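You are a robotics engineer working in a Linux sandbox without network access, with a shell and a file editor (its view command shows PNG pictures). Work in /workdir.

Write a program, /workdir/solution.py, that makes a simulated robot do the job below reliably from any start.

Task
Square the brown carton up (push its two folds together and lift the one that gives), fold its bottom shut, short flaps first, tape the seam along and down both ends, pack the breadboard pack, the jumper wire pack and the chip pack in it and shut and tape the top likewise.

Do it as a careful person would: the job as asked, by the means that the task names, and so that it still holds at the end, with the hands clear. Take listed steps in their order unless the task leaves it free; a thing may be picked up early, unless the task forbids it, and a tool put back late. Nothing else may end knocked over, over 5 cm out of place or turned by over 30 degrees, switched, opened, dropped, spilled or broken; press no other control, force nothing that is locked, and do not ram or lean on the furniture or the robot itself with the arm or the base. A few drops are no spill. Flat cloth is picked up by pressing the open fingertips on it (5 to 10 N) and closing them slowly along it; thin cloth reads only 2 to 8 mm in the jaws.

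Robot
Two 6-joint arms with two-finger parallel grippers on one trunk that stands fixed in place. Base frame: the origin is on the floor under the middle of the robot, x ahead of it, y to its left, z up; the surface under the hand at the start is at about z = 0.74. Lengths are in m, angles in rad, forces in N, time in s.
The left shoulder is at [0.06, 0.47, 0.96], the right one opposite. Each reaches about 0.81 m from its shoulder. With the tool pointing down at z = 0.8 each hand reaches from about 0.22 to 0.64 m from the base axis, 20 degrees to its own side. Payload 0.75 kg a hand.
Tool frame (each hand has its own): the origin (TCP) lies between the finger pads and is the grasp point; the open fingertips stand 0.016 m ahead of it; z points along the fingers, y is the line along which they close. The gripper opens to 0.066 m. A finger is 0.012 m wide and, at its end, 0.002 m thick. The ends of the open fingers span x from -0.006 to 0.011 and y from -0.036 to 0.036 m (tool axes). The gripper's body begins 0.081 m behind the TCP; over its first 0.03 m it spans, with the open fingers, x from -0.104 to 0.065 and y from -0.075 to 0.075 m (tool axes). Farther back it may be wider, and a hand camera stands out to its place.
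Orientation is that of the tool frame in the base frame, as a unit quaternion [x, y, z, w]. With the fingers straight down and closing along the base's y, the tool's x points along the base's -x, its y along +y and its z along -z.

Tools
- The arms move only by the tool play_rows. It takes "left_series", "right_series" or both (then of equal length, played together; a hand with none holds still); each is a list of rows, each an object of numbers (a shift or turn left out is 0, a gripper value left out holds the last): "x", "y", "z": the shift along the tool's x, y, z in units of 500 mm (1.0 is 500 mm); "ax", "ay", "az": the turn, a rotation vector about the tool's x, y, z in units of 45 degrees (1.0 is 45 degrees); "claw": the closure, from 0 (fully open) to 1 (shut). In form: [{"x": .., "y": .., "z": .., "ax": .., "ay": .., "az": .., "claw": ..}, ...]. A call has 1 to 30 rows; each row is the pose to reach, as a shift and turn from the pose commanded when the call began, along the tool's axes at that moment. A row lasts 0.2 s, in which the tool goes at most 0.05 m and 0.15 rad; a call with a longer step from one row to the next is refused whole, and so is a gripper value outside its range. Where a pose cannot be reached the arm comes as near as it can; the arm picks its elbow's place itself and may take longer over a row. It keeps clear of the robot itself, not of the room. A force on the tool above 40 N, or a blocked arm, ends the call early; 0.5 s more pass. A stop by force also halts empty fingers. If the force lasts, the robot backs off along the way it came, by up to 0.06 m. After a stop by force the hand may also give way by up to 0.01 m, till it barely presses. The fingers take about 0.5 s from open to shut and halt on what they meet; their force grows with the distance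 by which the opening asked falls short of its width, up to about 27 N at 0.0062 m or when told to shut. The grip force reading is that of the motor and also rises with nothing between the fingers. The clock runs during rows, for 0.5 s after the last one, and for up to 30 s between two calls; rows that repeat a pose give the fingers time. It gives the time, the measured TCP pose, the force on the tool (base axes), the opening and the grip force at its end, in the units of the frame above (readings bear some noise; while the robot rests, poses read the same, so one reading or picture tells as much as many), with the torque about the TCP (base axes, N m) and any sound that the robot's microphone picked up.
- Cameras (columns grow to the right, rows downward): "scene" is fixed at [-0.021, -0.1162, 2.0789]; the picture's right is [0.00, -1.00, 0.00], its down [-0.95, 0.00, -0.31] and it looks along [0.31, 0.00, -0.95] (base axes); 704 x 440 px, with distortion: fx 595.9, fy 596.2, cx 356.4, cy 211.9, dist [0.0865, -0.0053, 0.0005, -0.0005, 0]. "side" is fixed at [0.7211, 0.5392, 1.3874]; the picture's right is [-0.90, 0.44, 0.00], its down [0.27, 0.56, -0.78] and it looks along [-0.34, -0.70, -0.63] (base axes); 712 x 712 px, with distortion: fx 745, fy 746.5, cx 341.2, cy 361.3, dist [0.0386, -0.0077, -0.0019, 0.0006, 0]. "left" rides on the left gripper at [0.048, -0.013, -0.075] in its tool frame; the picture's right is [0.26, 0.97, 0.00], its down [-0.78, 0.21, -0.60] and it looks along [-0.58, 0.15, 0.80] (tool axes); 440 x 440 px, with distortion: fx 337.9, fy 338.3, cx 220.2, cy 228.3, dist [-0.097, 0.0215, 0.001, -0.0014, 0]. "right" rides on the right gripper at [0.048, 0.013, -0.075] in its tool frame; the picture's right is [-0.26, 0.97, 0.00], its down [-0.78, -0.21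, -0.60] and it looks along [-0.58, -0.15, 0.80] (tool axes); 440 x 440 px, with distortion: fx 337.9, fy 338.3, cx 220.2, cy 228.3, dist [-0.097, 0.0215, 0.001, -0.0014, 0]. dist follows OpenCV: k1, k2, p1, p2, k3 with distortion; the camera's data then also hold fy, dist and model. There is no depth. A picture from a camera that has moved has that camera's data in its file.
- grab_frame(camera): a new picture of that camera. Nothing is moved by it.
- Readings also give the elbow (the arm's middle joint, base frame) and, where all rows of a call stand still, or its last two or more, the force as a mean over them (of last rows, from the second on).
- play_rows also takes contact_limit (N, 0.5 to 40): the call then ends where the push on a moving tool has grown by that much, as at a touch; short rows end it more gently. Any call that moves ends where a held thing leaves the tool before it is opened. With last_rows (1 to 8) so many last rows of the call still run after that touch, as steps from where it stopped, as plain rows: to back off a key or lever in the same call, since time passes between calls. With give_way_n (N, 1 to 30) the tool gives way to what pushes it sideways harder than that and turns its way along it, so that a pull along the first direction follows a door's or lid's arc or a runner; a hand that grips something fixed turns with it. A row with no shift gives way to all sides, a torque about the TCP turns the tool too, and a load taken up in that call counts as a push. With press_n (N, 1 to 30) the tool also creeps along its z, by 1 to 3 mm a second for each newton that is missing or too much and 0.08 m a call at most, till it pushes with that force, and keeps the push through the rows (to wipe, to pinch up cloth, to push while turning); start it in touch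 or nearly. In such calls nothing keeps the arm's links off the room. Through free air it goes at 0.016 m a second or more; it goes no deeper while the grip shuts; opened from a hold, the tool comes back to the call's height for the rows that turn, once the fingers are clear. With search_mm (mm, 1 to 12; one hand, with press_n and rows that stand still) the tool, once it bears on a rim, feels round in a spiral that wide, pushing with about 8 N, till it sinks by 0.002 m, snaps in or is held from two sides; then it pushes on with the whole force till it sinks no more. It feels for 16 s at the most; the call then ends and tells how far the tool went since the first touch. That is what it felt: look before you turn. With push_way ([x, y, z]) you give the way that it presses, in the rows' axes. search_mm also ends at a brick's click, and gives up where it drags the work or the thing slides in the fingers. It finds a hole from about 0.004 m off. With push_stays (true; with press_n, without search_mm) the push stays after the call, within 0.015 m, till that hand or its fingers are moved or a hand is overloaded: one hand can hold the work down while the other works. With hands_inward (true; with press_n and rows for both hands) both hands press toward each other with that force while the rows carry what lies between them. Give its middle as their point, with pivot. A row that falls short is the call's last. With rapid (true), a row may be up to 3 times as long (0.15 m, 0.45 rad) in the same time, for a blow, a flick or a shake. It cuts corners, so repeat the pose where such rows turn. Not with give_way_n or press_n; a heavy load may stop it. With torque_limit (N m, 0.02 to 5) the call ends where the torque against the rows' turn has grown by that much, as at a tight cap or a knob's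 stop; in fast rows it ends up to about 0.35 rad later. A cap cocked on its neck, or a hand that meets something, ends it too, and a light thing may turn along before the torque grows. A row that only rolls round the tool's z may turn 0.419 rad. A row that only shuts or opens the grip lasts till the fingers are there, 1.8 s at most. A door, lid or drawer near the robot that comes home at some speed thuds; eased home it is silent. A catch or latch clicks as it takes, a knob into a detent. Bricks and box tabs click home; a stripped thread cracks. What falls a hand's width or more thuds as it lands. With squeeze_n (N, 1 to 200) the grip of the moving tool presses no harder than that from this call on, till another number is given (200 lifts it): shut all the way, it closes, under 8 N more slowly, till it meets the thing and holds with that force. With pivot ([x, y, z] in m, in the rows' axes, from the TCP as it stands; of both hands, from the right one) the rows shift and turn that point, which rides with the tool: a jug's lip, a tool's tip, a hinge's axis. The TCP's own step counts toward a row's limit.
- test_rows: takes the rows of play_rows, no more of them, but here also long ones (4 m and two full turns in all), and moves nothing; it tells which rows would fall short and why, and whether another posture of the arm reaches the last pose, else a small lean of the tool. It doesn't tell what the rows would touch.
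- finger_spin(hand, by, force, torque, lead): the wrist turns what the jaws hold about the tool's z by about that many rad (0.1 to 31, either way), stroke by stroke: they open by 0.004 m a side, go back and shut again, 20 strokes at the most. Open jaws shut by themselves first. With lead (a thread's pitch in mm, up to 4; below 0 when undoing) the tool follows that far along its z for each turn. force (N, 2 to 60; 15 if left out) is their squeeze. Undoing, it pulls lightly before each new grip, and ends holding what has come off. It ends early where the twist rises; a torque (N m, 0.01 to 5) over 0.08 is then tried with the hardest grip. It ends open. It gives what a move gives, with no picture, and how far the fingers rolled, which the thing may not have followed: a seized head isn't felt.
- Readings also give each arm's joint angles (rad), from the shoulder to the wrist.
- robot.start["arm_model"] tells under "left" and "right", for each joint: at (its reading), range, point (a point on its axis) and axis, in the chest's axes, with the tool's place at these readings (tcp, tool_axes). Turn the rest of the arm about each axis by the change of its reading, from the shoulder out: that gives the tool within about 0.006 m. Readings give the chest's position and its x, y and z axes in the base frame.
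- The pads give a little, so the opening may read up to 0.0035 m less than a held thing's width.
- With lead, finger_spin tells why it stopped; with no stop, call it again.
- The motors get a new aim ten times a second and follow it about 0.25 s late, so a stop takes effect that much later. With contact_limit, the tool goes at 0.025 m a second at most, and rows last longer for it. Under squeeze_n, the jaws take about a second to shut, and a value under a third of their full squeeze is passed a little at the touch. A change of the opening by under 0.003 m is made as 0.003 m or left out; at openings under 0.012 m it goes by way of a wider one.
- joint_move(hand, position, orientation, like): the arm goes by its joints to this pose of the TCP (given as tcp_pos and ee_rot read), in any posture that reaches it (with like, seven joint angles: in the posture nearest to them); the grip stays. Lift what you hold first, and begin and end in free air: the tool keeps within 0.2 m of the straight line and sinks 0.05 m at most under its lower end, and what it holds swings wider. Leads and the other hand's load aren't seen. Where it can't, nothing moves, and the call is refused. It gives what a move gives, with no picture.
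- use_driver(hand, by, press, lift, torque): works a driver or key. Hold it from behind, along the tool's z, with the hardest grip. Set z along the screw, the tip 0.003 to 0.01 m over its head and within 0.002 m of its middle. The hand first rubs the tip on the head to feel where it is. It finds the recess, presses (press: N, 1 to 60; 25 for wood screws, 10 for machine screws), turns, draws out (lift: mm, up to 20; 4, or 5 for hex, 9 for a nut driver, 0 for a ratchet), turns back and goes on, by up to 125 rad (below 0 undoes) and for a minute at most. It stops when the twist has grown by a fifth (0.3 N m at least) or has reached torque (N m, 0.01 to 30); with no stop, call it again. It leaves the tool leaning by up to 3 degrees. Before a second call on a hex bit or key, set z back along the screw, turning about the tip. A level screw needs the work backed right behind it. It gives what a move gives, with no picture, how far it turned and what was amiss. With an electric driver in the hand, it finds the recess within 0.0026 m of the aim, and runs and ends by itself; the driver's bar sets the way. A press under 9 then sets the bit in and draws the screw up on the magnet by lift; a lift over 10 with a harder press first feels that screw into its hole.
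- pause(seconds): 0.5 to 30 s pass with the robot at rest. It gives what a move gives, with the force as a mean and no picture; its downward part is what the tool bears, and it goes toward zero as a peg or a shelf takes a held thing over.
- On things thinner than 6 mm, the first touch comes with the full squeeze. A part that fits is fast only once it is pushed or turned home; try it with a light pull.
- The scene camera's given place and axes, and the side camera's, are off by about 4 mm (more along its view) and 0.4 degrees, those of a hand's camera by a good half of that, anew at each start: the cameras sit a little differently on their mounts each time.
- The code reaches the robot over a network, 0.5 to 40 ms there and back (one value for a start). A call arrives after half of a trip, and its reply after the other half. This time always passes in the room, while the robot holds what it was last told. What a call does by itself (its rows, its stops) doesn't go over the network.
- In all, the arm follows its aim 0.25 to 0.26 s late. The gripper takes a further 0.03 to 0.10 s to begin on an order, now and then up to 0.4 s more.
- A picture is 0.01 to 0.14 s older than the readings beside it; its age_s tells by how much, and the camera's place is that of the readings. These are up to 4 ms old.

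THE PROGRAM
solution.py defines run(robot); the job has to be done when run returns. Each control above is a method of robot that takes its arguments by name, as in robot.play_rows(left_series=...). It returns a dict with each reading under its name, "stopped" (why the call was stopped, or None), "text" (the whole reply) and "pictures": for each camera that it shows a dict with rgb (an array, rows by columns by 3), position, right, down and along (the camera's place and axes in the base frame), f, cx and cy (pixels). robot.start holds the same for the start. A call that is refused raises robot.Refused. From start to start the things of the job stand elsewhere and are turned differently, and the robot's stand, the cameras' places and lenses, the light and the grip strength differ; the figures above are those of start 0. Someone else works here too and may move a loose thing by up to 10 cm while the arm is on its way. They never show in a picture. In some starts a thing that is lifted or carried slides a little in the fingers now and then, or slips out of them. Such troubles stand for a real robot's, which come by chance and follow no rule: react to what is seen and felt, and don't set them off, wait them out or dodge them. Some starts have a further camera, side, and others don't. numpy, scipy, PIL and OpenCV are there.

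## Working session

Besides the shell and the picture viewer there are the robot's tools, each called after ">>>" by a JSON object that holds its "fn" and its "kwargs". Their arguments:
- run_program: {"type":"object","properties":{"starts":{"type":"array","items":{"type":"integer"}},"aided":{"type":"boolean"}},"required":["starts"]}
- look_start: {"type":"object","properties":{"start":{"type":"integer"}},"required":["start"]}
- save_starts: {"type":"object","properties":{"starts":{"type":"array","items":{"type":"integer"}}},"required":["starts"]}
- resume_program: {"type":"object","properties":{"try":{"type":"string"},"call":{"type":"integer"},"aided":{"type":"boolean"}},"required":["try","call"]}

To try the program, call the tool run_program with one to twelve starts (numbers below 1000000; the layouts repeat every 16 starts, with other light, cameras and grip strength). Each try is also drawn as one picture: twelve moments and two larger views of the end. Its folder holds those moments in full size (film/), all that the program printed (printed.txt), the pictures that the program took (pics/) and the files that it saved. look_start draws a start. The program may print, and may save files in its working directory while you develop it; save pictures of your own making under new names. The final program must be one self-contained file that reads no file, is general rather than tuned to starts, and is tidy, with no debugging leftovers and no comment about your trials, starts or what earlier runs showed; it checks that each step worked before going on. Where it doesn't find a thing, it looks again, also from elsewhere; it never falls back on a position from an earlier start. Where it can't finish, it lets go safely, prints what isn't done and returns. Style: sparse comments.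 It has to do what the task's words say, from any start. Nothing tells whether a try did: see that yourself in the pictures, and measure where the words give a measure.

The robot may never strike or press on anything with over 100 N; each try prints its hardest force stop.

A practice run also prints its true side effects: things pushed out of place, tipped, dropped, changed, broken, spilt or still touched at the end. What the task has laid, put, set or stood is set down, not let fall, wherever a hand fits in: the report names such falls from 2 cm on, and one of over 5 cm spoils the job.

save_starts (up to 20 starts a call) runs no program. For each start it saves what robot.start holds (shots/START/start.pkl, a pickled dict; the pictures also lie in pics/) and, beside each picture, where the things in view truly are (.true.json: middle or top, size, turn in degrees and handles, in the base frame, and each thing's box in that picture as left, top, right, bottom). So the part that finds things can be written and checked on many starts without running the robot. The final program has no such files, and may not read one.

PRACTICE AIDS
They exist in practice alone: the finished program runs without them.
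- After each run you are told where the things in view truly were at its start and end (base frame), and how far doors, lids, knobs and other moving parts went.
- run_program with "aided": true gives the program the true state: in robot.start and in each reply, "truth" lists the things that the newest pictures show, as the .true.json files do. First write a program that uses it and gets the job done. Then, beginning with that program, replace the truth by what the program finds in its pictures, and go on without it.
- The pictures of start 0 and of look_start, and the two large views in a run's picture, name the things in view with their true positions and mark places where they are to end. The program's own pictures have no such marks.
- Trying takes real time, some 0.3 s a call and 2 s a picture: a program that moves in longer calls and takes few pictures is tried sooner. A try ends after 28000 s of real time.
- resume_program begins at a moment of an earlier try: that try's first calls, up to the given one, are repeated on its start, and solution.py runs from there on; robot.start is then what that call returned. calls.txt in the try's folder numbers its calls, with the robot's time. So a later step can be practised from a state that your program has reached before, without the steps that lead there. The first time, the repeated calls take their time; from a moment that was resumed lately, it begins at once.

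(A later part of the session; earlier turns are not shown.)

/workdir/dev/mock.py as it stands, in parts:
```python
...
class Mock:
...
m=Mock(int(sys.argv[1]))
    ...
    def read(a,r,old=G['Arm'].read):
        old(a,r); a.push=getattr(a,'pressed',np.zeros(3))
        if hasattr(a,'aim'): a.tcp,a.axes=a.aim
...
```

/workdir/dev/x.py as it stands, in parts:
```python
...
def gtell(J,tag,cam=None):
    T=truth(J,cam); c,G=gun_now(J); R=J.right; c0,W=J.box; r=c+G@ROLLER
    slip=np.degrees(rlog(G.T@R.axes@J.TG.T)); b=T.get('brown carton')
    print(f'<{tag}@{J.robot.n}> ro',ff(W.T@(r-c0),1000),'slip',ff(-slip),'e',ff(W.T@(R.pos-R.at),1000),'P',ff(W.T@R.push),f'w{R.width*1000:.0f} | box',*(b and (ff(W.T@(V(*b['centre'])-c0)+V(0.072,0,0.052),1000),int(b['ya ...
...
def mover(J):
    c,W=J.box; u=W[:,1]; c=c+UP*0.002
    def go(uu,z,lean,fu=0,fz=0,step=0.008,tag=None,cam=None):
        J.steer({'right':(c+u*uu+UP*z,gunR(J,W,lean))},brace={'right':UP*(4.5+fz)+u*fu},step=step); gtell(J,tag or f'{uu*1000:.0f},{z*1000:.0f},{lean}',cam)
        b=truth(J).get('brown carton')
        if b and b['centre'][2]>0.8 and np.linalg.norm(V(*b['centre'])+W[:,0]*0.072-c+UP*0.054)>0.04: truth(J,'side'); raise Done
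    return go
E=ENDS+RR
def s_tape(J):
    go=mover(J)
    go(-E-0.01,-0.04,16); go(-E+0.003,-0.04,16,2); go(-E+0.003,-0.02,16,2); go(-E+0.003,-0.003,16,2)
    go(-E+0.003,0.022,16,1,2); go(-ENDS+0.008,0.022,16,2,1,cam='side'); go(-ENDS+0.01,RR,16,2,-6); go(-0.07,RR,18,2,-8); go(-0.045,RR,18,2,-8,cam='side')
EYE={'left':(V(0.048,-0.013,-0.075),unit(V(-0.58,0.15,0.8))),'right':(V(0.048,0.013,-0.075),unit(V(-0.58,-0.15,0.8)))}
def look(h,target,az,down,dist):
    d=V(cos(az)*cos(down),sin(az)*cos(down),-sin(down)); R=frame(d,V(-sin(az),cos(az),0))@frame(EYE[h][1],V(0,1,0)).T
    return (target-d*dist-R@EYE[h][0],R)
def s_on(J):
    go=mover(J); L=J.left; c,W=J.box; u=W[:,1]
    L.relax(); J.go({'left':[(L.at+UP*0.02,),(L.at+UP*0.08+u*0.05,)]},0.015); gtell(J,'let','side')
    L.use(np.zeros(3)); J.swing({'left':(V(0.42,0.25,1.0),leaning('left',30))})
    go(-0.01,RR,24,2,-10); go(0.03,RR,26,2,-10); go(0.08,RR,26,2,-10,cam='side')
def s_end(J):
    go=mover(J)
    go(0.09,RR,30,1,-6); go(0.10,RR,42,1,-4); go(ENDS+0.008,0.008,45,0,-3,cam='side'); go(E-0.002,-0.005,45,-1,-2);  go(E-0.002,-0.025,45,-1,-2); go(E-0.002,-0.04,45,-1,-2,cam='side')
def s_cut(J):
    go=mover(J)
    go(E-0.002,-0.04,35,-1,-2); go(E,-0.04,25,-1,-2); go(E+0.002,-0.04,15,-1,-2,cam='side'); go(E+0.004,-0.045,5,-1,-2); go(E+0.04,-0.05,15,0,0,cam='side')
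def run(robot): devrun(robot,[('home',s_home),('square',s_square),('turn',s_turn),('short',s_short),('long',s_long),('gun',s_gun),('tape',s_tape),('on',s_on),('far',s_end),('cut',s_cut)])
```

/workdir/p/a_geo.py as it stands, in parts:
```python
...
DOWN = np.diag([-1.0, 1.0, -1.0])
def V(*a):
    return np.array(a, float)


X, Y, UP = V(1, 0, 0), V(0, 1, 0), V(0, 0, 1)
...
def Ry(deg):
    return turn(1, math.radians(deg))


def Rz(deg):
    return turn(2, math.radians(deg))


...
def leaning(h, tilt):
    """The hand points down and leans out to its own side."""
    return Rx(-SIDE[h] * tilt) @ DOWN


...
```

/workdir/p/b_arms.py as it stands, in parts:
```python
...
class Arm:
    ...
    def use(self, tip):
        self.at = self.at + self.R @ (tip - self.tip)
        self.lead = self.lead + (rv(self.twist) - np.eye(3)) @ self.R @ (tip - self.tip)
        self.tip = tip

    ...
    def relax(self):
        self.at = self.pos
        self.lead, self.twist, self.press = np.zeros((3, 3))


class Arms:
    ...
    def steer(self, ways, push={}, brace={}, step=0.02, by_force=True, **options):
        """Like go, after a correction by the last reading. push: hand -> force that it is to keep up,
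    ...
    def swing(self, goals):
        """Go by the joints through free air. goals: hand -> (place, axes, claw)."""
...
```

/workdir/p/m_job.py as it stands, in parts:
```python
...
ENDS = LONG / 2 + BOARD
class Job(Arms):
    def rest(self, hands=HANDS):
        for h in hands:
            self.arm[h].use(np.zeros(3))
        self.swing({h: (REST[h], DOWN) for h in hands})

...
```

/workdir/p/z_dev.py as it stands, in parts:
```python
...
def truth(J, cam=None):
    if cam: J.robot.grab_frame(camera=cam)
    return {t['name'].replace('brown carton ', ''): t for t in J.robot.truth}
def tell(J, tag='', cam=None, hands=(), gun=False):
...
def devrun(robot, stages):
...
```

View /workdir/v/m.png

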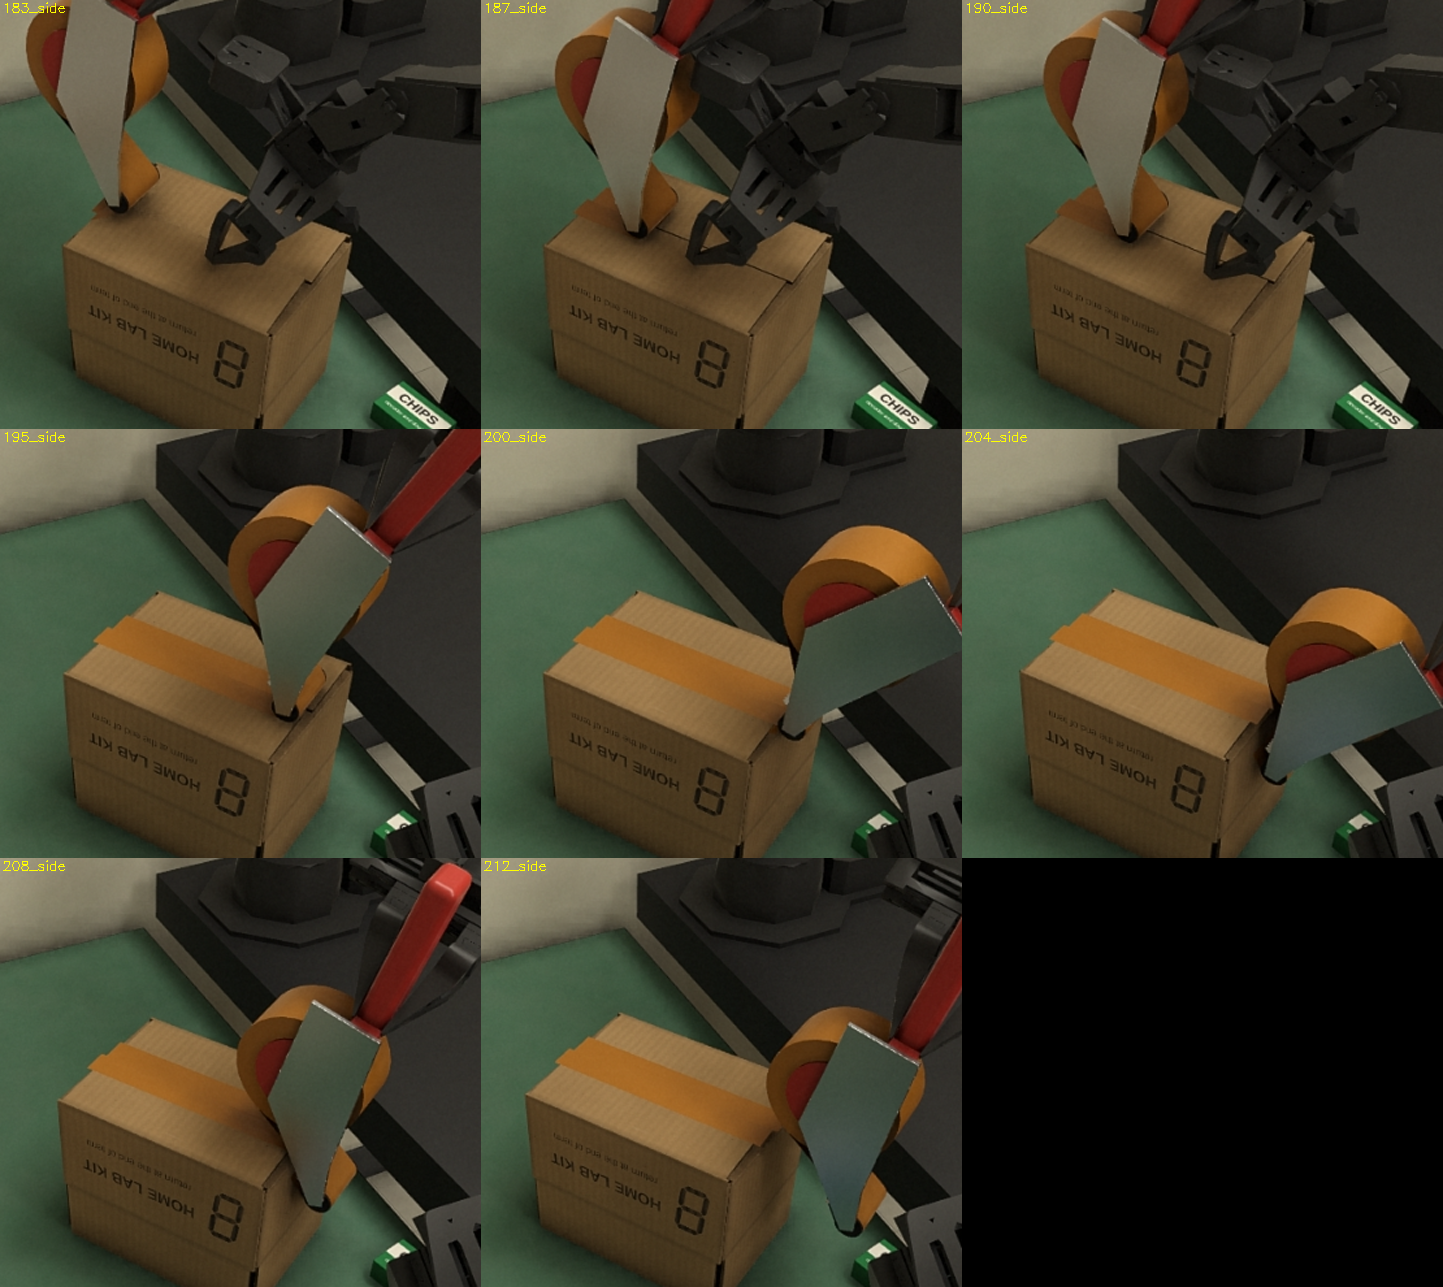

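```bash
cd /workdir
python3 - <<'E'
s=open('dev/x.py').read()
i=s.index('def run(robot)')
s=s[:i]+'''def s_back(J):
    R=J.right; c,W=J.box; u=W[:,1]
    J.go({'right':(R.at+UP*0.13+u*0.01,)}); R.use(np.zeros(3)); G=Rz(23); p=V(0.502,-0.425,0.769)+G@V(-0.047,-0.018,-0.003); A=G@Ry(-38)@DOWN
    J.swing({'right':(V(0.42,-0.36,1.12),A)}); J.steer({'right':(p+UP*0.03,)},brace={'right':UP*4.5}); J.steer({'right':(p+UP*0.002,)},brace={'right':UP*4.5},step=0.008); gtell(J,'down','side')
    J.go({'right':(None,None,0)},hold=3); J.go({'right':(p-A[:,2]*0.04+UP*0.1,)}); J.rest(['right'])
def s_see(J):
    c,W=J.box; u=W[:,1]; c=c-u*0.02; truth(J,'side')
    for a in J.arm.values(): a.use(np.zeros(3))
    J.swing({'left':look('left',c+u*0.1-UP*0.03,-58,35,0.2),'right':look('right',c-u*0.1-UP*0.03,110,35,0.2)}); truth(J,'left'); truth(J,'right')
'''+s[i:].replace("('cut',s_cut)","('cut',s_cut),('back',s_back),('see',s_see)")
open('dev/x.py','w').write(s)
E
./mk dev/x.py 45 end back; python3 dev/mock.py 6 | tail -3 | cut -c1-400
```

```text
resume 045_start6 176
mock ok, t=24
```

>>> {"fn": "resume_program", "kwargs": {"try": "045_start6", "call": 176, "aided": true}}

```text
start 6: the program ran to its end; ended at 254 s after 13 calls; force stops 0; side effects: none; picture: runs/046_start6/film.png
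truly, at the start (base frame, m): brown carton middle [0.311, -0.117, 0.742], turned -91.0 degrees; breadboard pack middle [0.513, 0.094, 0.75], turned -108.0 degrees; brown carton inside top [0.267, -0.116, 0.813], turned -91.0 degrees; jumper wire pack middle [0.334, 0.111, 0.753], turned 100.0 degrees; chip pack middle [0.224, 0.051, 0.752], turned 103.0 degrees; brown carton back wall middle [0.308, -0.257, 0.751], turned to 178.0 degrees (shut 90.0, open 0.0); brown carton back top flap middle [0.395, -0.259, 0.751], turned to 0.0 degrees (shut 90.0, open 0.0); brown carton back bottom flap middle [0.222, -0.255, 0.751], turned to 0.0 degrees (shut 90.0, open 0.0); brown carton front top flap middle [0.398, -0.119, 0.742], turned to 0.0 degrees (shut 90.0, open 0.0); brown carton left wall middle [0.312, -0.087, 0.748], turned to 2.0 degrees (shut 90.0, open 0.0); brown carton left top flap middle [0.394, -0.089, 0.748], turned to 0.0 degrees (shut 90.0, open 0.0); brown carton front bottom flap middle [0.225, -0.115, 0.742], turned to 0.0 degrees (shut 90.0, open 0.0); brown carton left bottom flap middle [0.23, -0.085, 0.748], turned to 0.0 degrees (shut 90.0, open 0.0); red tape gun middle [0.502, -0.425, 0.769], turned 23.0 degrees; red meter lead middle [0.57, 0.408, 0.806]; black meter lead middle [0.577, 0.406, 0.806]
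truly, at the end (base frame, m): brown carton middle [0.32, -0.15, 0.861], turned -57.0 degrees; breadboard pack middle [0.513, 0.094, 0.75], turned -108.0 degrees; brown carton inside top [0.381, -0.112, 0.906], turned -57.0 degrees; jumper wire pack middle [0.334, 0.111, 0.753], turned 100.0 degrees; chip pack middle [0.224, 0.051, 0.752], turned 103.0 degrees; brown carton right wall middle [0.437, -0.2, 0.861], turned to 87.9 degrees (shut 90.0, open 0.0); brown carton left wall middle [0.328, -0.028, 0.861], turned to 87.9 degrees (shut 90.0, open 0.0); brown carton right bottom flap middle [0.419, -0.169, 0.908], turned to 89.9 degrees (shut 90.0, open 0.0); brown carton left bottom flap middle [0.346, -0.059, 0.908], turned to 89.9 degrees (shut 90.0, open 0.0); brown carton right top flap middle [0.437, -0.2, 0.779], turned to -0.0 degrees (shut 90.0, open 0.0); brown carton left top flap middle [0.328, -0.028, 0.779], turned to 0.0 degrees (shut 90.0, open 0.0); brown carton front bottom flap middle [0.35, -0.131, 0.912], turned to 90.2 degrees (shut 90.0, open 0.0); brown carton back bottom flap middle [0.414, -0.097, 0.912], turned to 90.3 degrees (shut 90.0, open 0.0); brown carton back wall middle [0.444, -0.077, 0.861], turned to 92.1 degrees (shut 90.0, open 0.0); red tape gun middle [0.504, -0.423, 0.769], turned 22.0 degrees; brown carton front top flap middle [0.32, -0.151, 0.775], turned to -0.4 degrees (shut 90.0, open 0.0)
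truly, parts that move: brown carton back wall turns from 90 (shut) to 0 (open) degrees: 178 at the start, 92.1 to 178 on the way, 92.1 at the end; brown carton back top flap turns from 90 (shut) to 0 (open) degrees: 0 at the start, 0 to 2.5 on the way, 1.5 at the end; brown carton back bottom flap turns from 90 (shut) to 0 (open) degrees: 0 at the start, 0 to 90.4 on the way, 90.3 at the end; brown carton front top flap turns from 90 (shut) to 0 (open) degrees: 0 at the start, -1.8 to 0 on the way, -0.4 at the end; brown carton left wall turns from 90 (shut) to 0 (open) degrees: 2 at the start, 2 to 87.9 on the way, 87.9 at the end; brown carton left top flap turns from 90 (shut) to 0 (open) degrees: 0 at the start, 0 to 0 on the way, 0 at the end; brown carton front bottom flap turns from 90 (shut) to 0 (open) degrees: 0 at the start, 0 to 90.3 on the way, 90.2 at the end; brown carton left bottom flap turns from 90 (shut) to 0 (open) degrees: 0 at the start, 0 to 90 on the way, 89.9 at the end
<down@182> ro 68,-430,-138 slip 1,-1,-1 e 5,-2,3 P 1,-2,3 w22 | box -2,-20,-0 33 90
```

```bash
cd /workdir; ls runs/046_start6/pics | grep png | tr '\n' ' '; python3 - <<'E'
import cv2,numpy as np,glob
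R='runs/046_start6/pics/'
f=lambda n:sorted(glob.glob(R+'*_'+n+'.png'))[-1]
a=cv2.resize(cv2.imread(f('side'))[180:480,250:550],(600,600),interpolation=cv2.INTER_CUBIC)
cv2.imwrite('v/m.png',np.hstack([a]+[cv2.resize(cv2.imread(f(n)),(600,600),interpolation=cv2.INTER_CUBIC) for n in('left','right')]))
E
```

```text
213_side.png 220_side.png 225_side.png 227_left.png 228_right.png 
```

View /workdir/v/m.png

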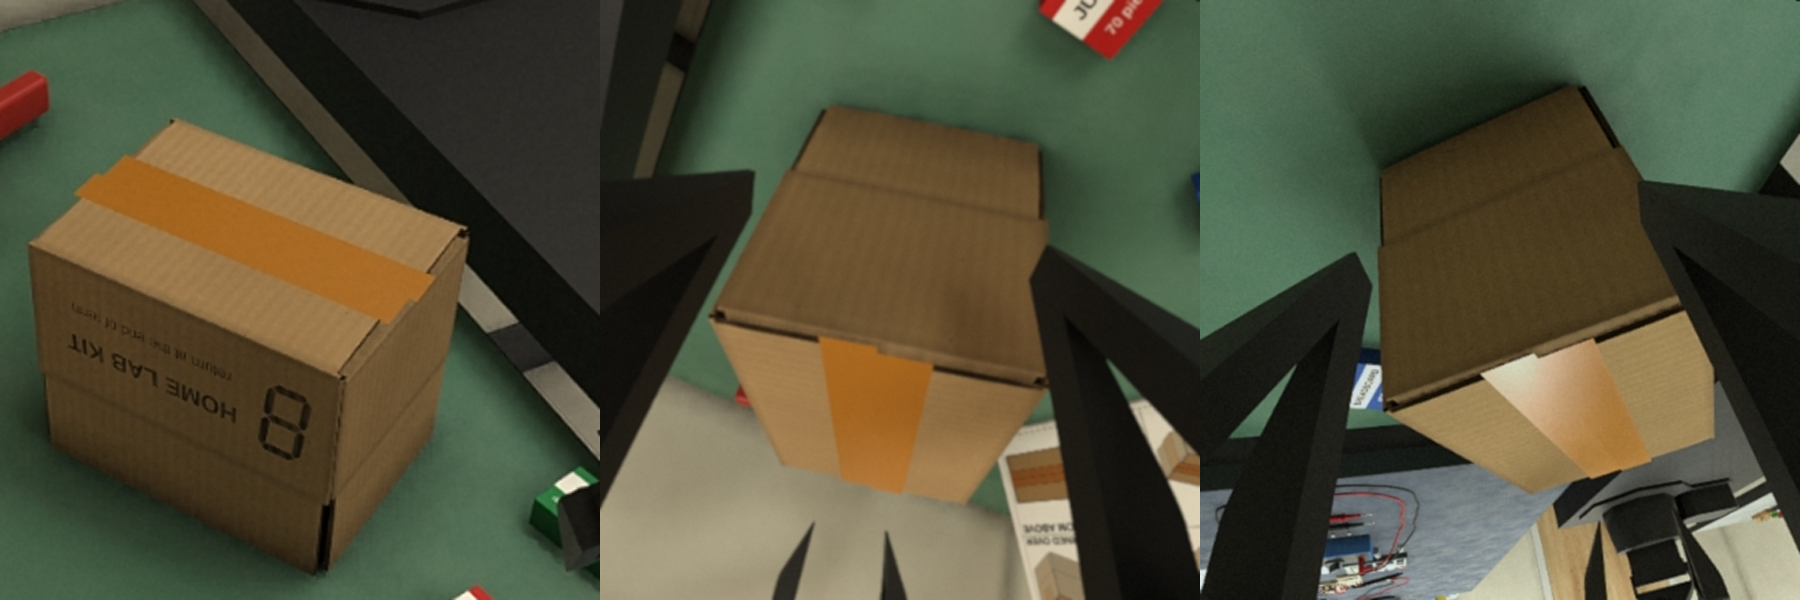

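```bash
cd /workdir
python3 - <<'E'
import cv2,numpy as np,glob
ims=[]
for n in (0,3,9):
    a=cv2.imread(glob.glob(f'shots/{n}/pics/*scene.png')[0]); ims.append(cv2.resize(a[20:170,200:500],None,fx=2,fy=2,interpolation=cv2.INTER_CUBIC))
cv2.imwrite('v/m.png',np.hstack(ims))
s=open('dev/x.py').read()
i=s.index('def run(robot)')
s=s[:i]+'''def s_wall(J):
    go=mover(J); go(-E-0.01,-0.045,14)
    for f in (4,7,10):
        go(-E+f*0.0015,-0.045,14,f); go(-E+f*0.0015,-0.03,14,f); go(-E+f*0.0015,-0.015,14,f); go(-E+f*0.0015,-0.03,14,f);  go(-E+f*0.0015,-0.045,14,f)
    go(-E-0.03,-0.04,18)
def s_leaf(J):
    L=J.left; L.relax(); u=J.box[1][:,1]; J.go({'left':[(L.at+UP*0.02,),(L.at+UP*0.08+u*0.08,)]},0.015); L.use(np.zeros(3))
    R=Ry(-60)@DOWN; J.swing({'left':(V(0.53,0.03,0.99),Rz(-35)@Ry(-40)@DOWN)}); truth(J,'left'); truth(J,'side'); truth(J,'scene')
def run(robot): devrun(robot,[('tape',s_wall),('leaf',s_leaf)])
'''
open('dev/x2.py','w').write(s)
E
./mk dev/x2.py 44 tape; python3 dev/mock.py 6 | tail -3 | cut -c1-400
```

```text
resume 044_start6 143
mock ok, t=20
```

View /workdir/v/m.png

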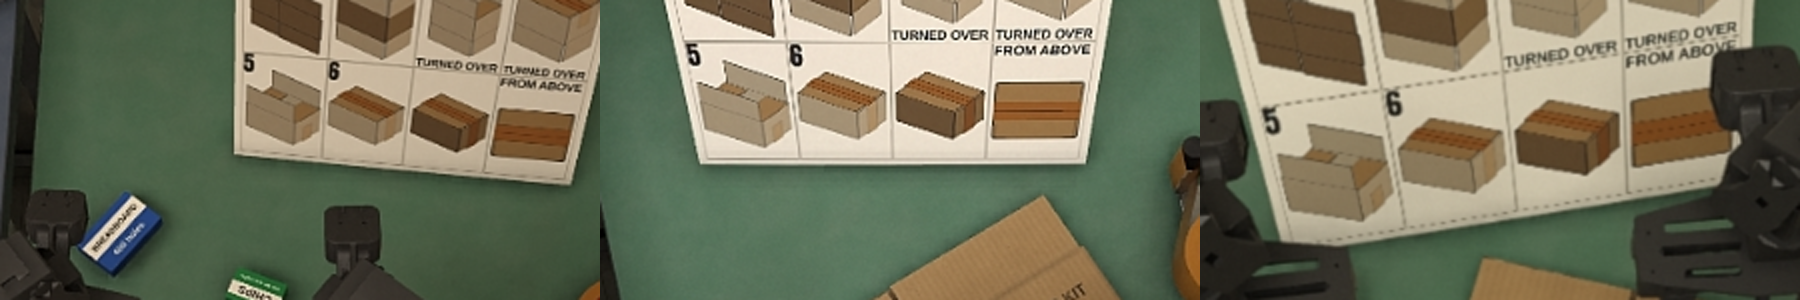

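>>> {"fn": "resume_program", "kwargs": {"try": "044_start6", "call": 143, "aided": true}}

```text
start 6: the program ran to its end; ended at 214 s after 22 calls; force stops 0; side effects: kit gun is still touched; picture: runs/047_start6/film.png
truly, at the start (base frame, m): brown carton middle [0.311, -0.117, 0.742], turned -91.0 degrees; breadboard pack middle [0.513, 0.094, 0.75], turned -108.0 degrees; brown carton inside top [0.267, -0.116, 0.813], turned -91.0 degrees; jumper wire pack middle [0.334, 0.111, 0.753], turned 100.0 degrees; chip pack middle [0.224, 0.051, 0.752], turned 103.0 degrees; brown carton back wall middle [0.308, -0.257, 0.751], turned to 178.0 degrees (shut 90.0, open 0.0); brown carton back top flap middle [0.395, -0.259, 0.751], turned to 0.0 degrees (shut 90.0, open 0.0); brown carton back bottom flap middle [0.222, -0.255, 0.751], turned to 0.0 degrees (shut 90.0, open 0.0); brown carton front top flap middle [0.398, -0.119, 0.742], turned to 0.0 degrees (shut 90.0, open 0.0); brown carton left wall middle [0.312, -0.087, 0.748], turned to 2.0 degrees (shut 90.0, open 0.0); brown carton left top flap middle [0.394, -0.089, 0.748], turned to 0.0 degrees (shut 90.0, open 0.0); brown carton front bottom flap middle [0.225, -0.115, 0.742], turned to 0.0 degrees (shut 90.0, open 0.0); brown carton left bottom flap middle [0.23, -0.085, 0.748], turned to 0.0 degrees (shut 90.0, open 0.0); red tape gun middle [0.502, -0.425, 0.769], turned 23.0 degrees; red meter lead middle [0.57, 0.408, 0.806]; black meter lead middle [0.577, 0.406, 0.806]
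truly, at the end (base frame, m): brown carton middle [0.307, -0.13, 0.861], turned -57.0 degrees; breadboard pack middle [0.513, 0.094, 0.75], turned -108.0 degrees; brown carton inside top [0.367, -0.091, 0.906], turned -57.0 degrees; jumper wire pack middle [0.334, 0.111, 0.753], turned 100.0 degrees; chip pack middle [0.224, 0.051, 0.752], turned 103.0 degrees; red tape gun middle [0.456, -0.224, 1.013], turned -50.0 degrees; brown carton right bottom flap middle [0.405, -0.148, 0.909], turned to 88.2 degrees (shut 90.0, open 0.0); brown carton back bottom flap middle [0.407, -0.071, 0.935], turned to 51.0 degrees (shut 90.0, open 0.0); brown carton front bottom flap middle [0.331, -0.115, 0.934], turned to 52.9 degrees (shut 90.0, open 0.0); brown carton right wall middle [0.423, -0.179, 0.861], turned to 88.1 degrees (shut 90.0, open 0.0); brown carton back wall middle [0.43, -0.056, 0.861], turned to 91.9 degrees (shut 90.0, open 0.0); brown carton left bottom flap middle [0.332, -0.038, 0.909], turned to 88.3 degrees (shut 90.0, open 0.0); brown carton back top flap middle [0.429, -0.057, 0.775], turned to 1.3 degrees (shut 90.0, open 0.0); brown carton left wall middle [0.314, -0.007, 0.861], turned to 88.1 degrees (shut 90.0, open 0.0); brown carton left top flap middle [0.314, -0.007, 0.779], turned to 0.0 degrees (shut 90.0, open 0.0); brown carton front top flap middle [0.307, -0.13, 0.775], turned to -0.0 degrees (shut 90.0, open 0.0)
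truly, parts that move: brown carton back wall turns from 90 (shut) to 0 (open) degrees: 178 at the start, 91.9 to 178 on the way, 91.9 at the end; brown carton back top flap turns from 90 (shut) to 0 (open) degrees: 0 at the start, 0 to 2.5 on the way, 1.3 at the end; brown carton back bottom flap turns from 90 (shut) to 0 (open) degrees: 0 at the start, 0 to 87.4 on the way, 51 at the end; brown carton front top flap turns from 90 (shut) to 0 (open) degrees: 0 at the start, -1.8 to 0 on the way, -0 at the end; brown carton left wall turns from 90 (shut) to 0 (open) degrees: 2 at the start, 2 to 88.1 on the way, 88.1 at the end; brown carton left top flap turns from 90 (shut) to 0 (open) degrees: 0 at the start, 0 to 0 on the way, 0 at the end; brown carton front bottom flap turns from 90 (shut) to 0 (open) degrees: 0 at the start, 0 to 90.3 on the way, 52.9 at the end; brown carton left bottom flap turns from 90 (shut) to 0 (open) degrees: 0 at the start, 0 to 90 on the way, 88.3 at the end
<-126,-45,14@144> ro -1,-124,-43 slip 1,-0,-1 e 0,-1,1 P 3,1,5 w22 | box 1,1,-0 32 90 fbf=90 bbf=87
~<-110,-45,14@145> ro 0,-117,-44 slip 1,-1,2 e 1,-2,-1 P 3,6,4 w22 | box 1,1,-0 32 90 fbf=90 bbf=87
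<-110,-30,14@146> ro 1,-117,-33 slip 1,0,3 e -1,1,-4 P 0,4,6 w22 | box 1,1,-0 32 90 fbf=90 bbf=87
~<-110,-15,14@147> ro 1,-118,-15 slip 0,0,3 e 0,2,-2 P -0,3,7 w23 | box 1,1,-0 32 90 fbf=90 bbf=87
<-110,-30,14@148> ro 3,-117,-26 slip -0,1,3 e 0,2,3 P -1,5,2 w23 | box 1,1,-0 32 90 fbf=90 bbf=87
<-110,-45,14@149> ro 3,-119,-39 slip -1,1,3 e 2,2,4 P 1,4,1 w23 | box 1,1,-0 32 90 fbf=90 bbf=87
NOTE@150 heard: snap
<-106,-45,14@150> ro 5,-119,-43 slip 1,1,6 e 1,7,1 P 3,7,3 w24 | box 1,1,-0 32 90 fbf=90 bbf=87
<-106,-30,14@151> ro 2,-117,-36 slip 2,1,6 e -2,8,-7 P -1,6,6 w24 | box -1,1,-0 32 90 fbf=90 bbf=87
~<-106,-15,14@152> ro 1,-118,-19 slip -1,1,7 e -1,10,-5 P -1,5,7 w24 | box -1,1,-0 32 90 fbf=90 bbf=87
~<-106,-30,14@153> ro 4,-118,-29 slip 1,1,7 e 2,10,-1 P -1,5,2 w24 | box -1,1,-0 32 90 fbf=90 bbf=87
<-106,-45,14@154> ro 7,-119,-39 slip 2,1,6 e 3,7,4 P 1,6,-1 w24 | box -1,1,-0 32 90 fbf=90 bbf=87
<-101,-45,14@155> ro 5,-120,-42 slip 1,0,8 e 4,6,2 P 1,10,2 w24 | box -1,1,-0 32 90 fbf=90 bbf=87
<-101,-30,14@156> ro -2,-120,-35 slip -1,-0,9 e -0,12,-7 P -3,9,6 w24 | box -2,1,-0 32 90 fbf=90 bbf=87
~<-101,-15,14@157> ro -11,-117,-17 slip -5,-2,11 e -1,20,-6 P -2,5,6 w25 | box -2,0,-0 32 90 fbf=90 bbf=87
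<-101,-30,14@158> ro -6,-119,-22 slip -6,-2,11 e 4,20,4 P 0,8,-2 w26 | box -1,1,-0 32 90 fbf=90 bbf=87
<-101,-45,14@159> ro -8,-122,-36 slip -7,-3,11 e 4,17,4 P -1,7,-4 w26 | box -1,1,-0 32 90 fbf=90 bbf=87
NOTE@160 heard: snap
<-146,-40,18@160> ro 11,-160,-49 slip 2,4,2 e -2,-5,-7 P -3,-0,3 w22 | box -1,1,-0 32 90 fbf=90 bbf=87
```

```bash
cd /workdir; ls runs/047_start6/pics | grep png | tr '\n' ' '; python3 - <<'E'
import cv2,numpy as np,glob
R='runs/047_start6/pics/'
f=lambda n:sorted(glob.glob(R+'*_'+n+'.png'))[-1]
cv2.imwrite('v/m.png',cv2.resize(cv2.imread(f('left')),(800,800),interpolation=cv2.INTER_CUBIC))
s=open('dev/x.py').read()
i=s.index('def run(robot)')
s=s[:i]+'''def s_look(J):
    truth(J,'right'); s_back(J); c,W=J.box; u=W[:,1]
    J.swing({'right':look('right',c-u*0.1-UP*0.03,110,35,0.2)}); truth(J,'right')
def run(robot): devrun(robot,[('look',s_look)])
'''
open('dev/x2.py','w').write(s)
E
./mk dev/x2.py 47 end look; python3 dev/mock.py 6 | tail -3 | cut -c1-400
```

```text
176_side.png 198_left.png 199_side.png 200_scene.png resume 047_start6 165
mock ok, t=23
```

View /workdir/v/m.png

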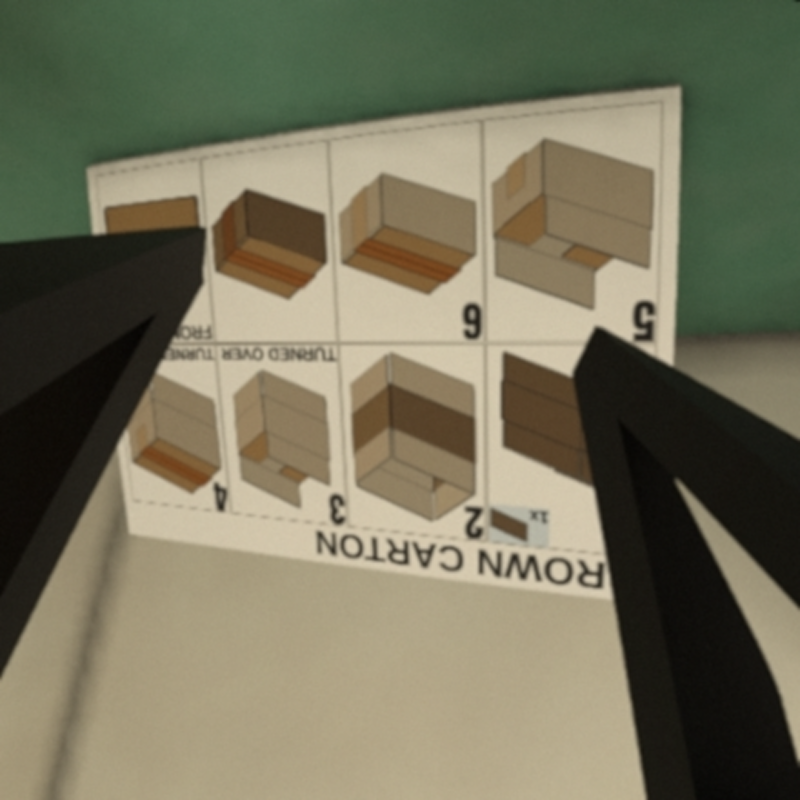

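>>> {"fn": "resume_program", "kwargs": {"try": "047_start6", "call": 165, "aided": true}}

```text
start 6: the program ran to its end; ended at 238 s after 11 calls; force stops 0; side effects: none; picture: runs/048_start6/film.png
truly, at the start (base frame, m): brown carton middle [0.311, -0.117, 0.742], turned -91.0 degrees; breadboard pack middle [0.513, 0.094, 0.75], turned -108.0 degrees; brown carton inside top [0.267, -0.116, 0.813], turned -91.0 degrees; jumper wire pack middle [0.334, 0.111, 0.753], turned 100.0 degrees; chip pack middle [0.224, 0.051, 0.752], turned 103.0 degrees; brown carton back wall middle [0.308, -0.257, 0.751], turned to 178.0 degrees (shut 90.0, open 0.0); brown carton back top flap middle [0.395, -0.259, 0.751], turned to 0.0 degrees (shut 90.0, open 0.0); brown carton back bottom flap middle [0.222, -0.255, 0.751], turned to 0.0 degrees (shut 90.0, open 0.0); brown carton front top flap middle [0.398, -0.119, 0.742], turned to 0.0 degrees (shut 90.0, open 0.0); brown carton left wall middle [0.312, -0.087, 0.748], turned to 2.0 degrees (shut 90.0, open 0.0); brown carton left top flap middle [0.394, -0.089, 0.748], turned to 0.0 degrees (shut 90.0, open 0.0); brown carton front bottom flap middle [0.225, -0.115, 0.742], turned to 0.0 degrees (shut 90.0, open 0.0); brown carton left bottom flap middle [0.23, -0.085, 0.748], turned to 0.0 degrees (shut 90.0, open 0.0); red tape gun middle [0.502, -0.425, 0.769], turned 23.0 degrees; red meter lead middle [0.57, 0.408, 0.806]; black meter lead middle [0.577, 0.406, 0.806]
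truly, at the end (base frame, m): brown carton middle [0.307, -0.13, 0.861], turned -57.0 degrees; breadboard pack middle [0.513, 0.094, 0.75], turned -108.0 degrees; brown carton inside top [0.367, -0.091, 0.906], turned -57.0 degrees; jumper wire pack middle [0.334, 0.111, 0.753], turned 100.0 degrees; chip pack middle [0.224, 0.051, 0.752], turned 103.0 degrees; brown carton right wall middle [0.423, -0.179, 0.861], turned to 88.1 degrees (shut 90.0, open 0.0); brown carton right bottom flap middle [0.405, -0.148, 0.909], turned to 88.2 degrees (shut 90.0, open 0.0); brown carton right top flap middle [0.423, -0.179, 0.779], turned to -0.0 degrees (shut 90.0, open 0.0); brown carton back bottom flap middle [0.407, -0.071, 0.935], turned to 51.0 degrees (shut 90.0, open 0.0); brown carton back wall middle [0.43, -0.056, 0.861], turned to 91.9 degrees (shut 90.0, open 0.0); brown carton front bottom flap middle [0.331, -0.115, 0.934], turned to 52.9 degrees (shut 90.0, open 0.0); red tape gun middle [0.503, -0.426, 0.769], turned 23.0 degrees; brown carton left bottom flap middle [0.332, -0.038, 0.909], turned to 88.3 degrees (shut 90.0, open 0.0); brown carton front top flap middle [0.307, -0.13, 0.775], turned to -0.0 degrees (shut 90.0, open 0.0); brown carton back top flap middle [0.429, -0.057, 0.775], turned to 1.3 degrees (shut 90.0, open 0.0); brown carton left wall middle [0.314, -0.007, 0.861], turned to 88.1 degrees (shut 90.0, open 0.0)
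truly, parts that move: brown carton back wall turns from 90 (shut) to 0 (open) degrees: 178 at the start, 91.9 to 178 on the way, 91.9 at the end; brown carton back top flap turns from 90 (shut) to 0 (open) degrees: 0 at the start, 0 to 2.5 on the way, 1.3 at the end; brown carton back bottom flap turns from 90 (shut) to 0 (open) degrees: 0 at the start, 0 to 87.4 on the way, 51 at the end; brown carton front top flap turns from 90 (shut) to 0 (open) degrees: 0 at the start, -1.8 to 0 on the way, -0 at the end; brown carton left wall turns from 90 (shut) to 0 (open) degrees: 2 at the start, 2 to 88.1 on the way, 88.1 at the end; brown carton left top flap turns from 90 (shut) to 0 (open) degrees: 0 at the start, 0 to 0 on the way, 0 at the end; brown carton front bottom flap turns from 90 (shut) to 0 (open) degrees: 0 at the start, 0 to 90.3 on the way, 52.9 at the end; brown carton left bottom flap turns from 90 (shut) to 0 (open) degrees: 0 at the start, 0 to 90 on the way, 88.3 at the end
<down@171> ro 70,-420,-143 slip 0,1,2 e -0,-0,2 P 1,-2,2 w22 | box -2,4,-0 33 90 bbf=51 fbf=53
```

```bash
cd /workdir; python3 - <<'E'
import cv2,numpy as np,glob
R=sorted(glob.glob('runs/0*'))[-1]+'/pics/'
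f=sorted(glob.glob(R+'*_right.png'))[-2:]
cv2.imwrite('v/m.png',np.hstack([cv2.resize(cv2.imread(n),(700,700),interpolation=cv2.INTER_CUBIC) for n in f]))
E
```

```text
(no output)
```

View /workdir/v/m.png

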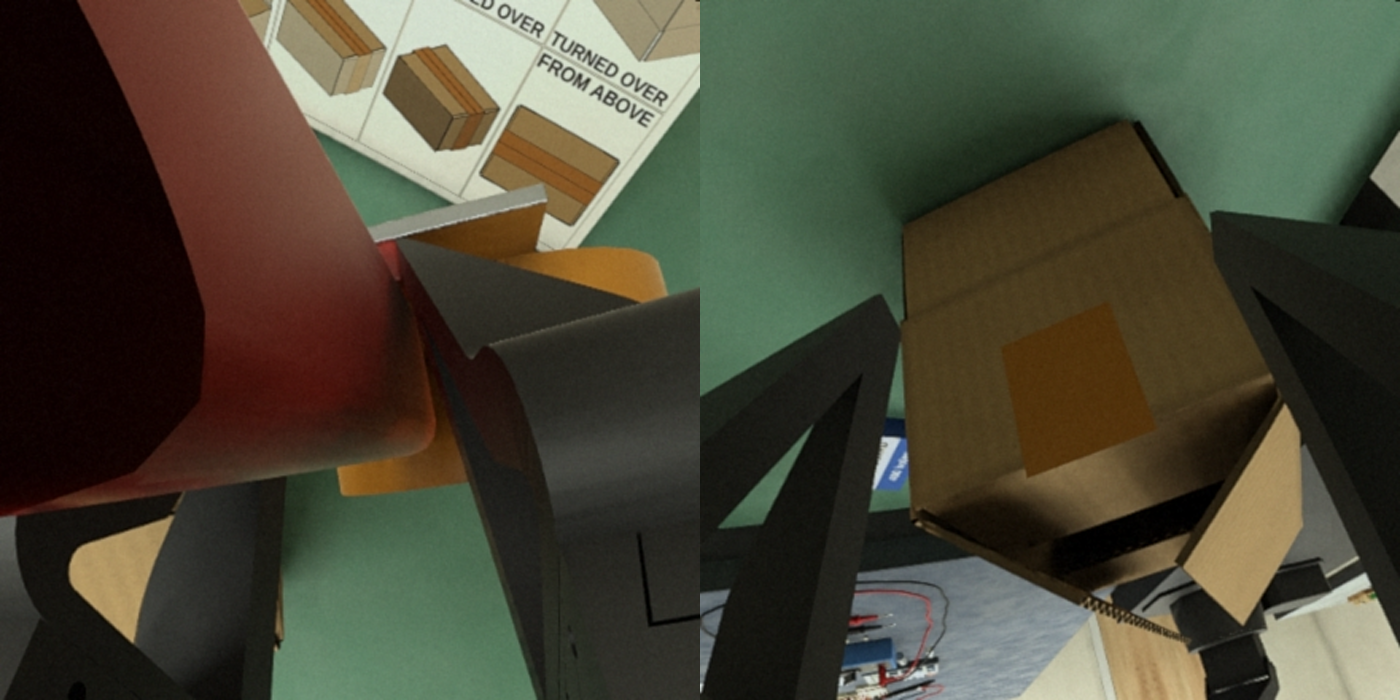

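```bash
cd /workdir
python3 - <<'E'
s=open('dev/x.py').read()
i=s.index('def s_tape(J)'); j=s.index('EYE=')
s=s[:i]+'''def s_tape(J):
    go=mover(J)
    go(-E-0.01,-0.042,14); go(-E+0.006,-0.042,14,4); go(-E+0.006,-0.012,14,4)
    go(-E-0.002,0.022,16,0,2); go(-ENDS+0.008,0.022,16,0,1); go(-ENDS+0.008,RR,16,1,-7); go(-0.055,RR,16,1,-8,cam='left')
'''+s[j:]
i=s.index('def s_on(J)'); j=s.index('def s_back')
s=s[:i]+'''def s_on(J):
    go=mover(J); L=J.left; c,W=J.box; u,v=W[:,1],W[:,0]
    L.relax(); J.go({'left':[(L.at+UP*0.012+u*0.004,),(L.at+UP*0.03+u*0.07,)]},0.015); gtell(J,'let')
    L.use(V(0.011,0,0.016)); spot=c+u*0.05+v*0.05+UP*0.003; A=W@Rz(-65)@leaning('left',45)@Rz(90)
    J.swing({'left':(spot+UP*0.03,A,1)}); J.steer({'left':(spot+UP*0.006,)}); J.steer({'left':(spot,)},{'left':-UP*16},by_force=False); tell(J,'hold','side',hands=['left'])
    go(0.0,RR,20,1,-8); go(0.09,RR,26,1,-8,cam='side')
def s_end(J):
    go=mover(J)
    go(0.094,RR,48,1,-3); go(E+0.003,0.014,50,0,0); go(E+0.003,-0.012,50,0,0,cam='side'); go(E-0.005,-0.012,50,-4,0);  go(E-0.005,-0.042,50,-4,0,cam='side')
def s_cut(J):
    go=mover(J)
    go(E+0.005,-0.042,32,0,0); go(E+0.04,-0.04,25,0,0,cam='side')
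'''+s[j:]
s=s.replace(",('back',s_back),('see',s_see)","")
open('dev/x.py','w').write(s)
E
./mk dev/x.py 44 tape; python3 dev/mock.py 6 | tail -3 | cut -c1-400
```

```text
resume 044_start6 143

Trouble: the right arm cannot reach [0.251 0.105 1.072]
 ['File "/workdir/solution.py", line 596, in devrun', 'File "/workdir/solution.py", line 680, in s_end', 'File "/workdir/solution.py", line 659, in go']
```

```bash
cd /workdir; sed -i 's/go(0.094,RR,48,1,-3); go(E+0.003,0.014,50,0,0); go(E+0.003,-0.012,50,0,0,cam=.side.); go(E-0.005,-0.012,50,-4,0);  go(E-0.005,-0.042,50,-4,0/go(E+0.003,0.016,32,0,0); go(E+0.003,-0.012,40,0,0,cam="side"); go(E-0.005,-0.012,40,-4,0);  go(E-0.005,-0.042,40,-4,0/; s/go(E+0.005,-0.042,32,0,0); go(E+0.04,-0.04,25/go(E+0.005,-0.042,25,0,0); go(E+0.04,-0.04,20/' dev/x.py; ./mk dev/x.py 44 tape; python3 dev/mock.py 6 | tail -3 | cut -c1-400
```

```text
resume 044_start6 143
mock ok, t=30
```

>>> {"fn": "resume_program", "kwargs": {"try": "044_start6", "call": 143, "aided": true}}

```text
start 6: the program ran to its end; ended at 223 s after 25 calls; force stops 0; side effects: kit carton back bottom is still touched; kit gun is still touched; kit gun does not stay where it was left; picture: runs/049_start6/film.png
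truly, at the start (base frame, m): brown carton middle [0.311, -0.117, 0.742], turned -91.0 degrees; breadboard pack middle [0.513, 0.094, 0.75], turned -108.0 degrees; brown carton inside top [0.267, -0.116, 0.813], turned -91.0 degrees; jumper wire pack middle [0.334, 0.111, 0.753], turned 100.0 degrees; chip pack middle [0.224, 0.051, 0.752], turned 103.0 degrees; brown carton back wall middle [0.308, -0.257, 0.751], turned to 178.0 degrees (shut 90.0, open 0.0); brown carton back top flap middle [0.395, -0.259, 0.751], turned to 0.0 degrees (shut 90.0, open 0.0); brown carton back bottom flap middle [0.222, -0.255, 0.751], turned to 0.0 degrees (shut 90.0, open 0.0); brown carton front top flap middle [0.398, -0.119, 0.742], turned to 0.0 degrees (shut 90.0, open 0.0); brown carton left wall middle [0.312, -0.087, 0.748], turned to 2.0 degrees (shut 90.0, open 0.0); brown carton left top flap middle [0.394, -0.089, 0.748], turned to 0.0 degrees (shut 90.0, open 0.0); brown carton front bottom flap middle [0.225, -0.115, 0.742], turned to 0.0 degrees (shut 90.0, open 0.0); brown carton left bottom flap middle [0.23, -0.085, 0.748], turned to 0.0 degrees (shut 90.0, open 0.0); red tape gun middle [0.502, -0.425, 0.769], turned 23.0 degrees; red meter lead middle [0.57, 0.408, 0.806]; black meter lead middle [0.577, 0.406, 0.806]
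truly, at the end (base frame, m): brown carton middle [0.31, -0.128, 0.861], turned -58.0 degrees; breadboard pack middle [0.513, 0.094, 0.75], turned -108.0 degrees; brown carton inside top [0.371, -0.091, 0.906], turned -58.0 degrees; jumper wire pack middle [0.334, 0.111, 0.753], turned 100.0 degrees; chip pack middle [0.224, 0.051, 0.752], turned 103.0 degrees; brown carton left bottom flap middle [0.337, -0.037, 0.908], turned to 90.0 degrees (shut 90.0, open 0.0); brown carton back bottom flap middle [0.405, -0.076, 0.912], turned to 90.3 degrees (shut 90.0, open 0.0); red tape gun middle [0.3, 0.029, 1.036], turned -68.0 degrees; brown carton back wall middle [0.435, -0.057, 0.861], turned to 92.1 degrees (shut 90.0, open 0.0); brown carton left wall middle [0.319, -0.006, 0.861], turned to 87.9 degrees (shut 90.0, open 0.0); brown carton front bottom flap middle [0.341, -0.109, 0.912], turned to 90.3 degrees (shut 90.0, open 0.0); brown carton right bottom flap middle [0.408, -0.149, 0.908], turned to 90.0 degrees (shut 90.0, open 0.0); brown carton left top flap middle [0.319, -0.006, 0.779], turned to 0.0 degrees (shut 90.0, open 0.0); brown carton back top flap middle [0.434, -0.058, 0.775], turned to 2.1 degrees (shut 90.0, open 0.0); brown carton right wall middle [0.426, -0.18, 0.862], turned to 87.9 degrees (shut 90.0, open 0.0); brown carton front top flap middle [0.309, -0.129, 0.775], turned to -1.2 degrees (shut 90.0, open 0.0)
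truly, parts that move: brown carton back wall turns from 90 (shut) to 0 (open) degrees: 178 at the start, 92.1 to 178 on the way, 92.1 at the end; brown carton back top flap turns from 90 (shut) to 0 (open) degrees: 0 at the start, 0 to 2.5 on the way, 2.1 at the end; brown carton back bottom flap turns from 90 (shut) to 0 (open) degrees: 0 at the start, 0 to 90.3 on the way, 90.3 at the end; brown carton front top flap turns from 90 (shut) to 0 (open) degrees: 0 at the start, -1.8 to 0 on the way, -1.2 at the end; brown carton left wall turns from 90 (shut) to 0 (open) degrees: 2 at the start, 2 to 87.9 on the way, 87.9 at the end; brown carton left top flap turns from 90 (shut) to 0 (open) degrees: 0 at the start, 0 to 0 on the way, 0 at the end; brown carton front bottom flap turns from 90 (shut) to 0 (open) degrees: 0 at the start, 0 to 90.4 on the way, 90.3 at the end; brown carton left bottom flap turns from 90 (shut) to 0 (open) degrees: 0 at the start, 0 to 90 on the way, 90 at the end
<-126,-42,14@144> ro -0,-124,-42 slip 1,-0,-1 e 0,-1,-0 P 3,1,6 w22 | box 1,1,-0 32 90 fbf=90 bbf=87
~<-110,-42,14@145> ro -3,-118,-40 slip -0,-1,2 e 1,-2,0 P 3,5,5 w22 | box 1,1,-0 32 90 fbf=90 bbf=87
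~<-110,-12,14@146> ro 0,-118,-15 slip 1,0,3 e -0,2,-4 P 0,5,6 w23 | box 1,1,-0 32 90 fbf=90 bbf=87
<-118,22,16@147> ro 9,-120,26 slip 3,2,1 e 2,1,4 P -0,0,6 w22 | box 1,1,-0 32 90 fbf=90 bbf=87
<-96,22,16@148> ro 7,-100,24 slip 3,2,1 e -1,-1,2 P 3,2,6 w22 | box 1,1,-0 32 90 fbf=90 bbf=87
~<-96,12,16@149> ro 6,-94,13 slip 2,1,1 e 1,5,0 P -1,-0,-9 w22 | box 0,-0,-0 32 90 fbf=90 bbf=90
~<-55,12,16@151> ro 1,-61,13 slip 1,-0,1 e 1,-4,-1 P 2,3,-6 w22 | box 0,-0,-0 32 90 fbf=90 bbf=90
<let@152> ro 1,-53,13 slip 1,-0,-0 e 1,1,-0 P 2,2,-6 w22 | box 1,9,-0 31 90 fbf=90 bbf=90
<hold@156> bbf=90 fbf=90 lbf=90 lw=88 rbf=90 | 306,-124,861 y-59 t90 | L 386,-25,908 e -2,0,-8 P -1,1,-17 
<0,12,20@157> ro -2,-7,12 slip -1,-0,0 e -1,-7,-1 P 2,3,-5 w22 | box -0,9,-0 31 90 bbf=90 fbf=90
<90,12,26@159> ro -1,88,13 slip 1,-0,0 e 0,-0,-1 P 2,4,-4 w22 | box -0,9,-0 31 90 bbf=90 fbf=90
~<119,16,32@160> ro -2,121,14 slip 1,-0,-0 e -2,2,-2 P 4,3,7 w22 | box -0,9,-0 31 90 bbf=90 fbf=90
<119,-12,40@162> ro -4,121,-11 slip 1,-1,0 e -2,3,-0 P 3,4,5 w22 | box -0,9,-0 31 90 bbf=90 fbf=90
~<111,-12,40@163> ro -7,122,-23 slip 4,-1,-1 e -3,7,-9 P -4,-12,4 w22 | box -1,9,-0 31 90 bbf=90 fbf=90
NOTE@164 heard: snap
<111,-42,40@165> ro -7,117,-29 slip 3,-4,-3 e 4,-5,17 P -2,-10,-8 w22 | box -0,4,-0 32 90 bbf=90 fbf=90
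<121,-42,25@166> ro -5,121,-25 slip 3,-4,0 e 6,-1,15 P -1,-4,-10 w22 | box 1,3,-0 32 90 bbf=90 fbf=90
<156,-40,20@168> ro -5,121,-25 slip 2,-4,6 e 7,-18,7 P 2,6,-3 w24 | box 1,4,-0 32 90 bbf=90 fbf=90
```

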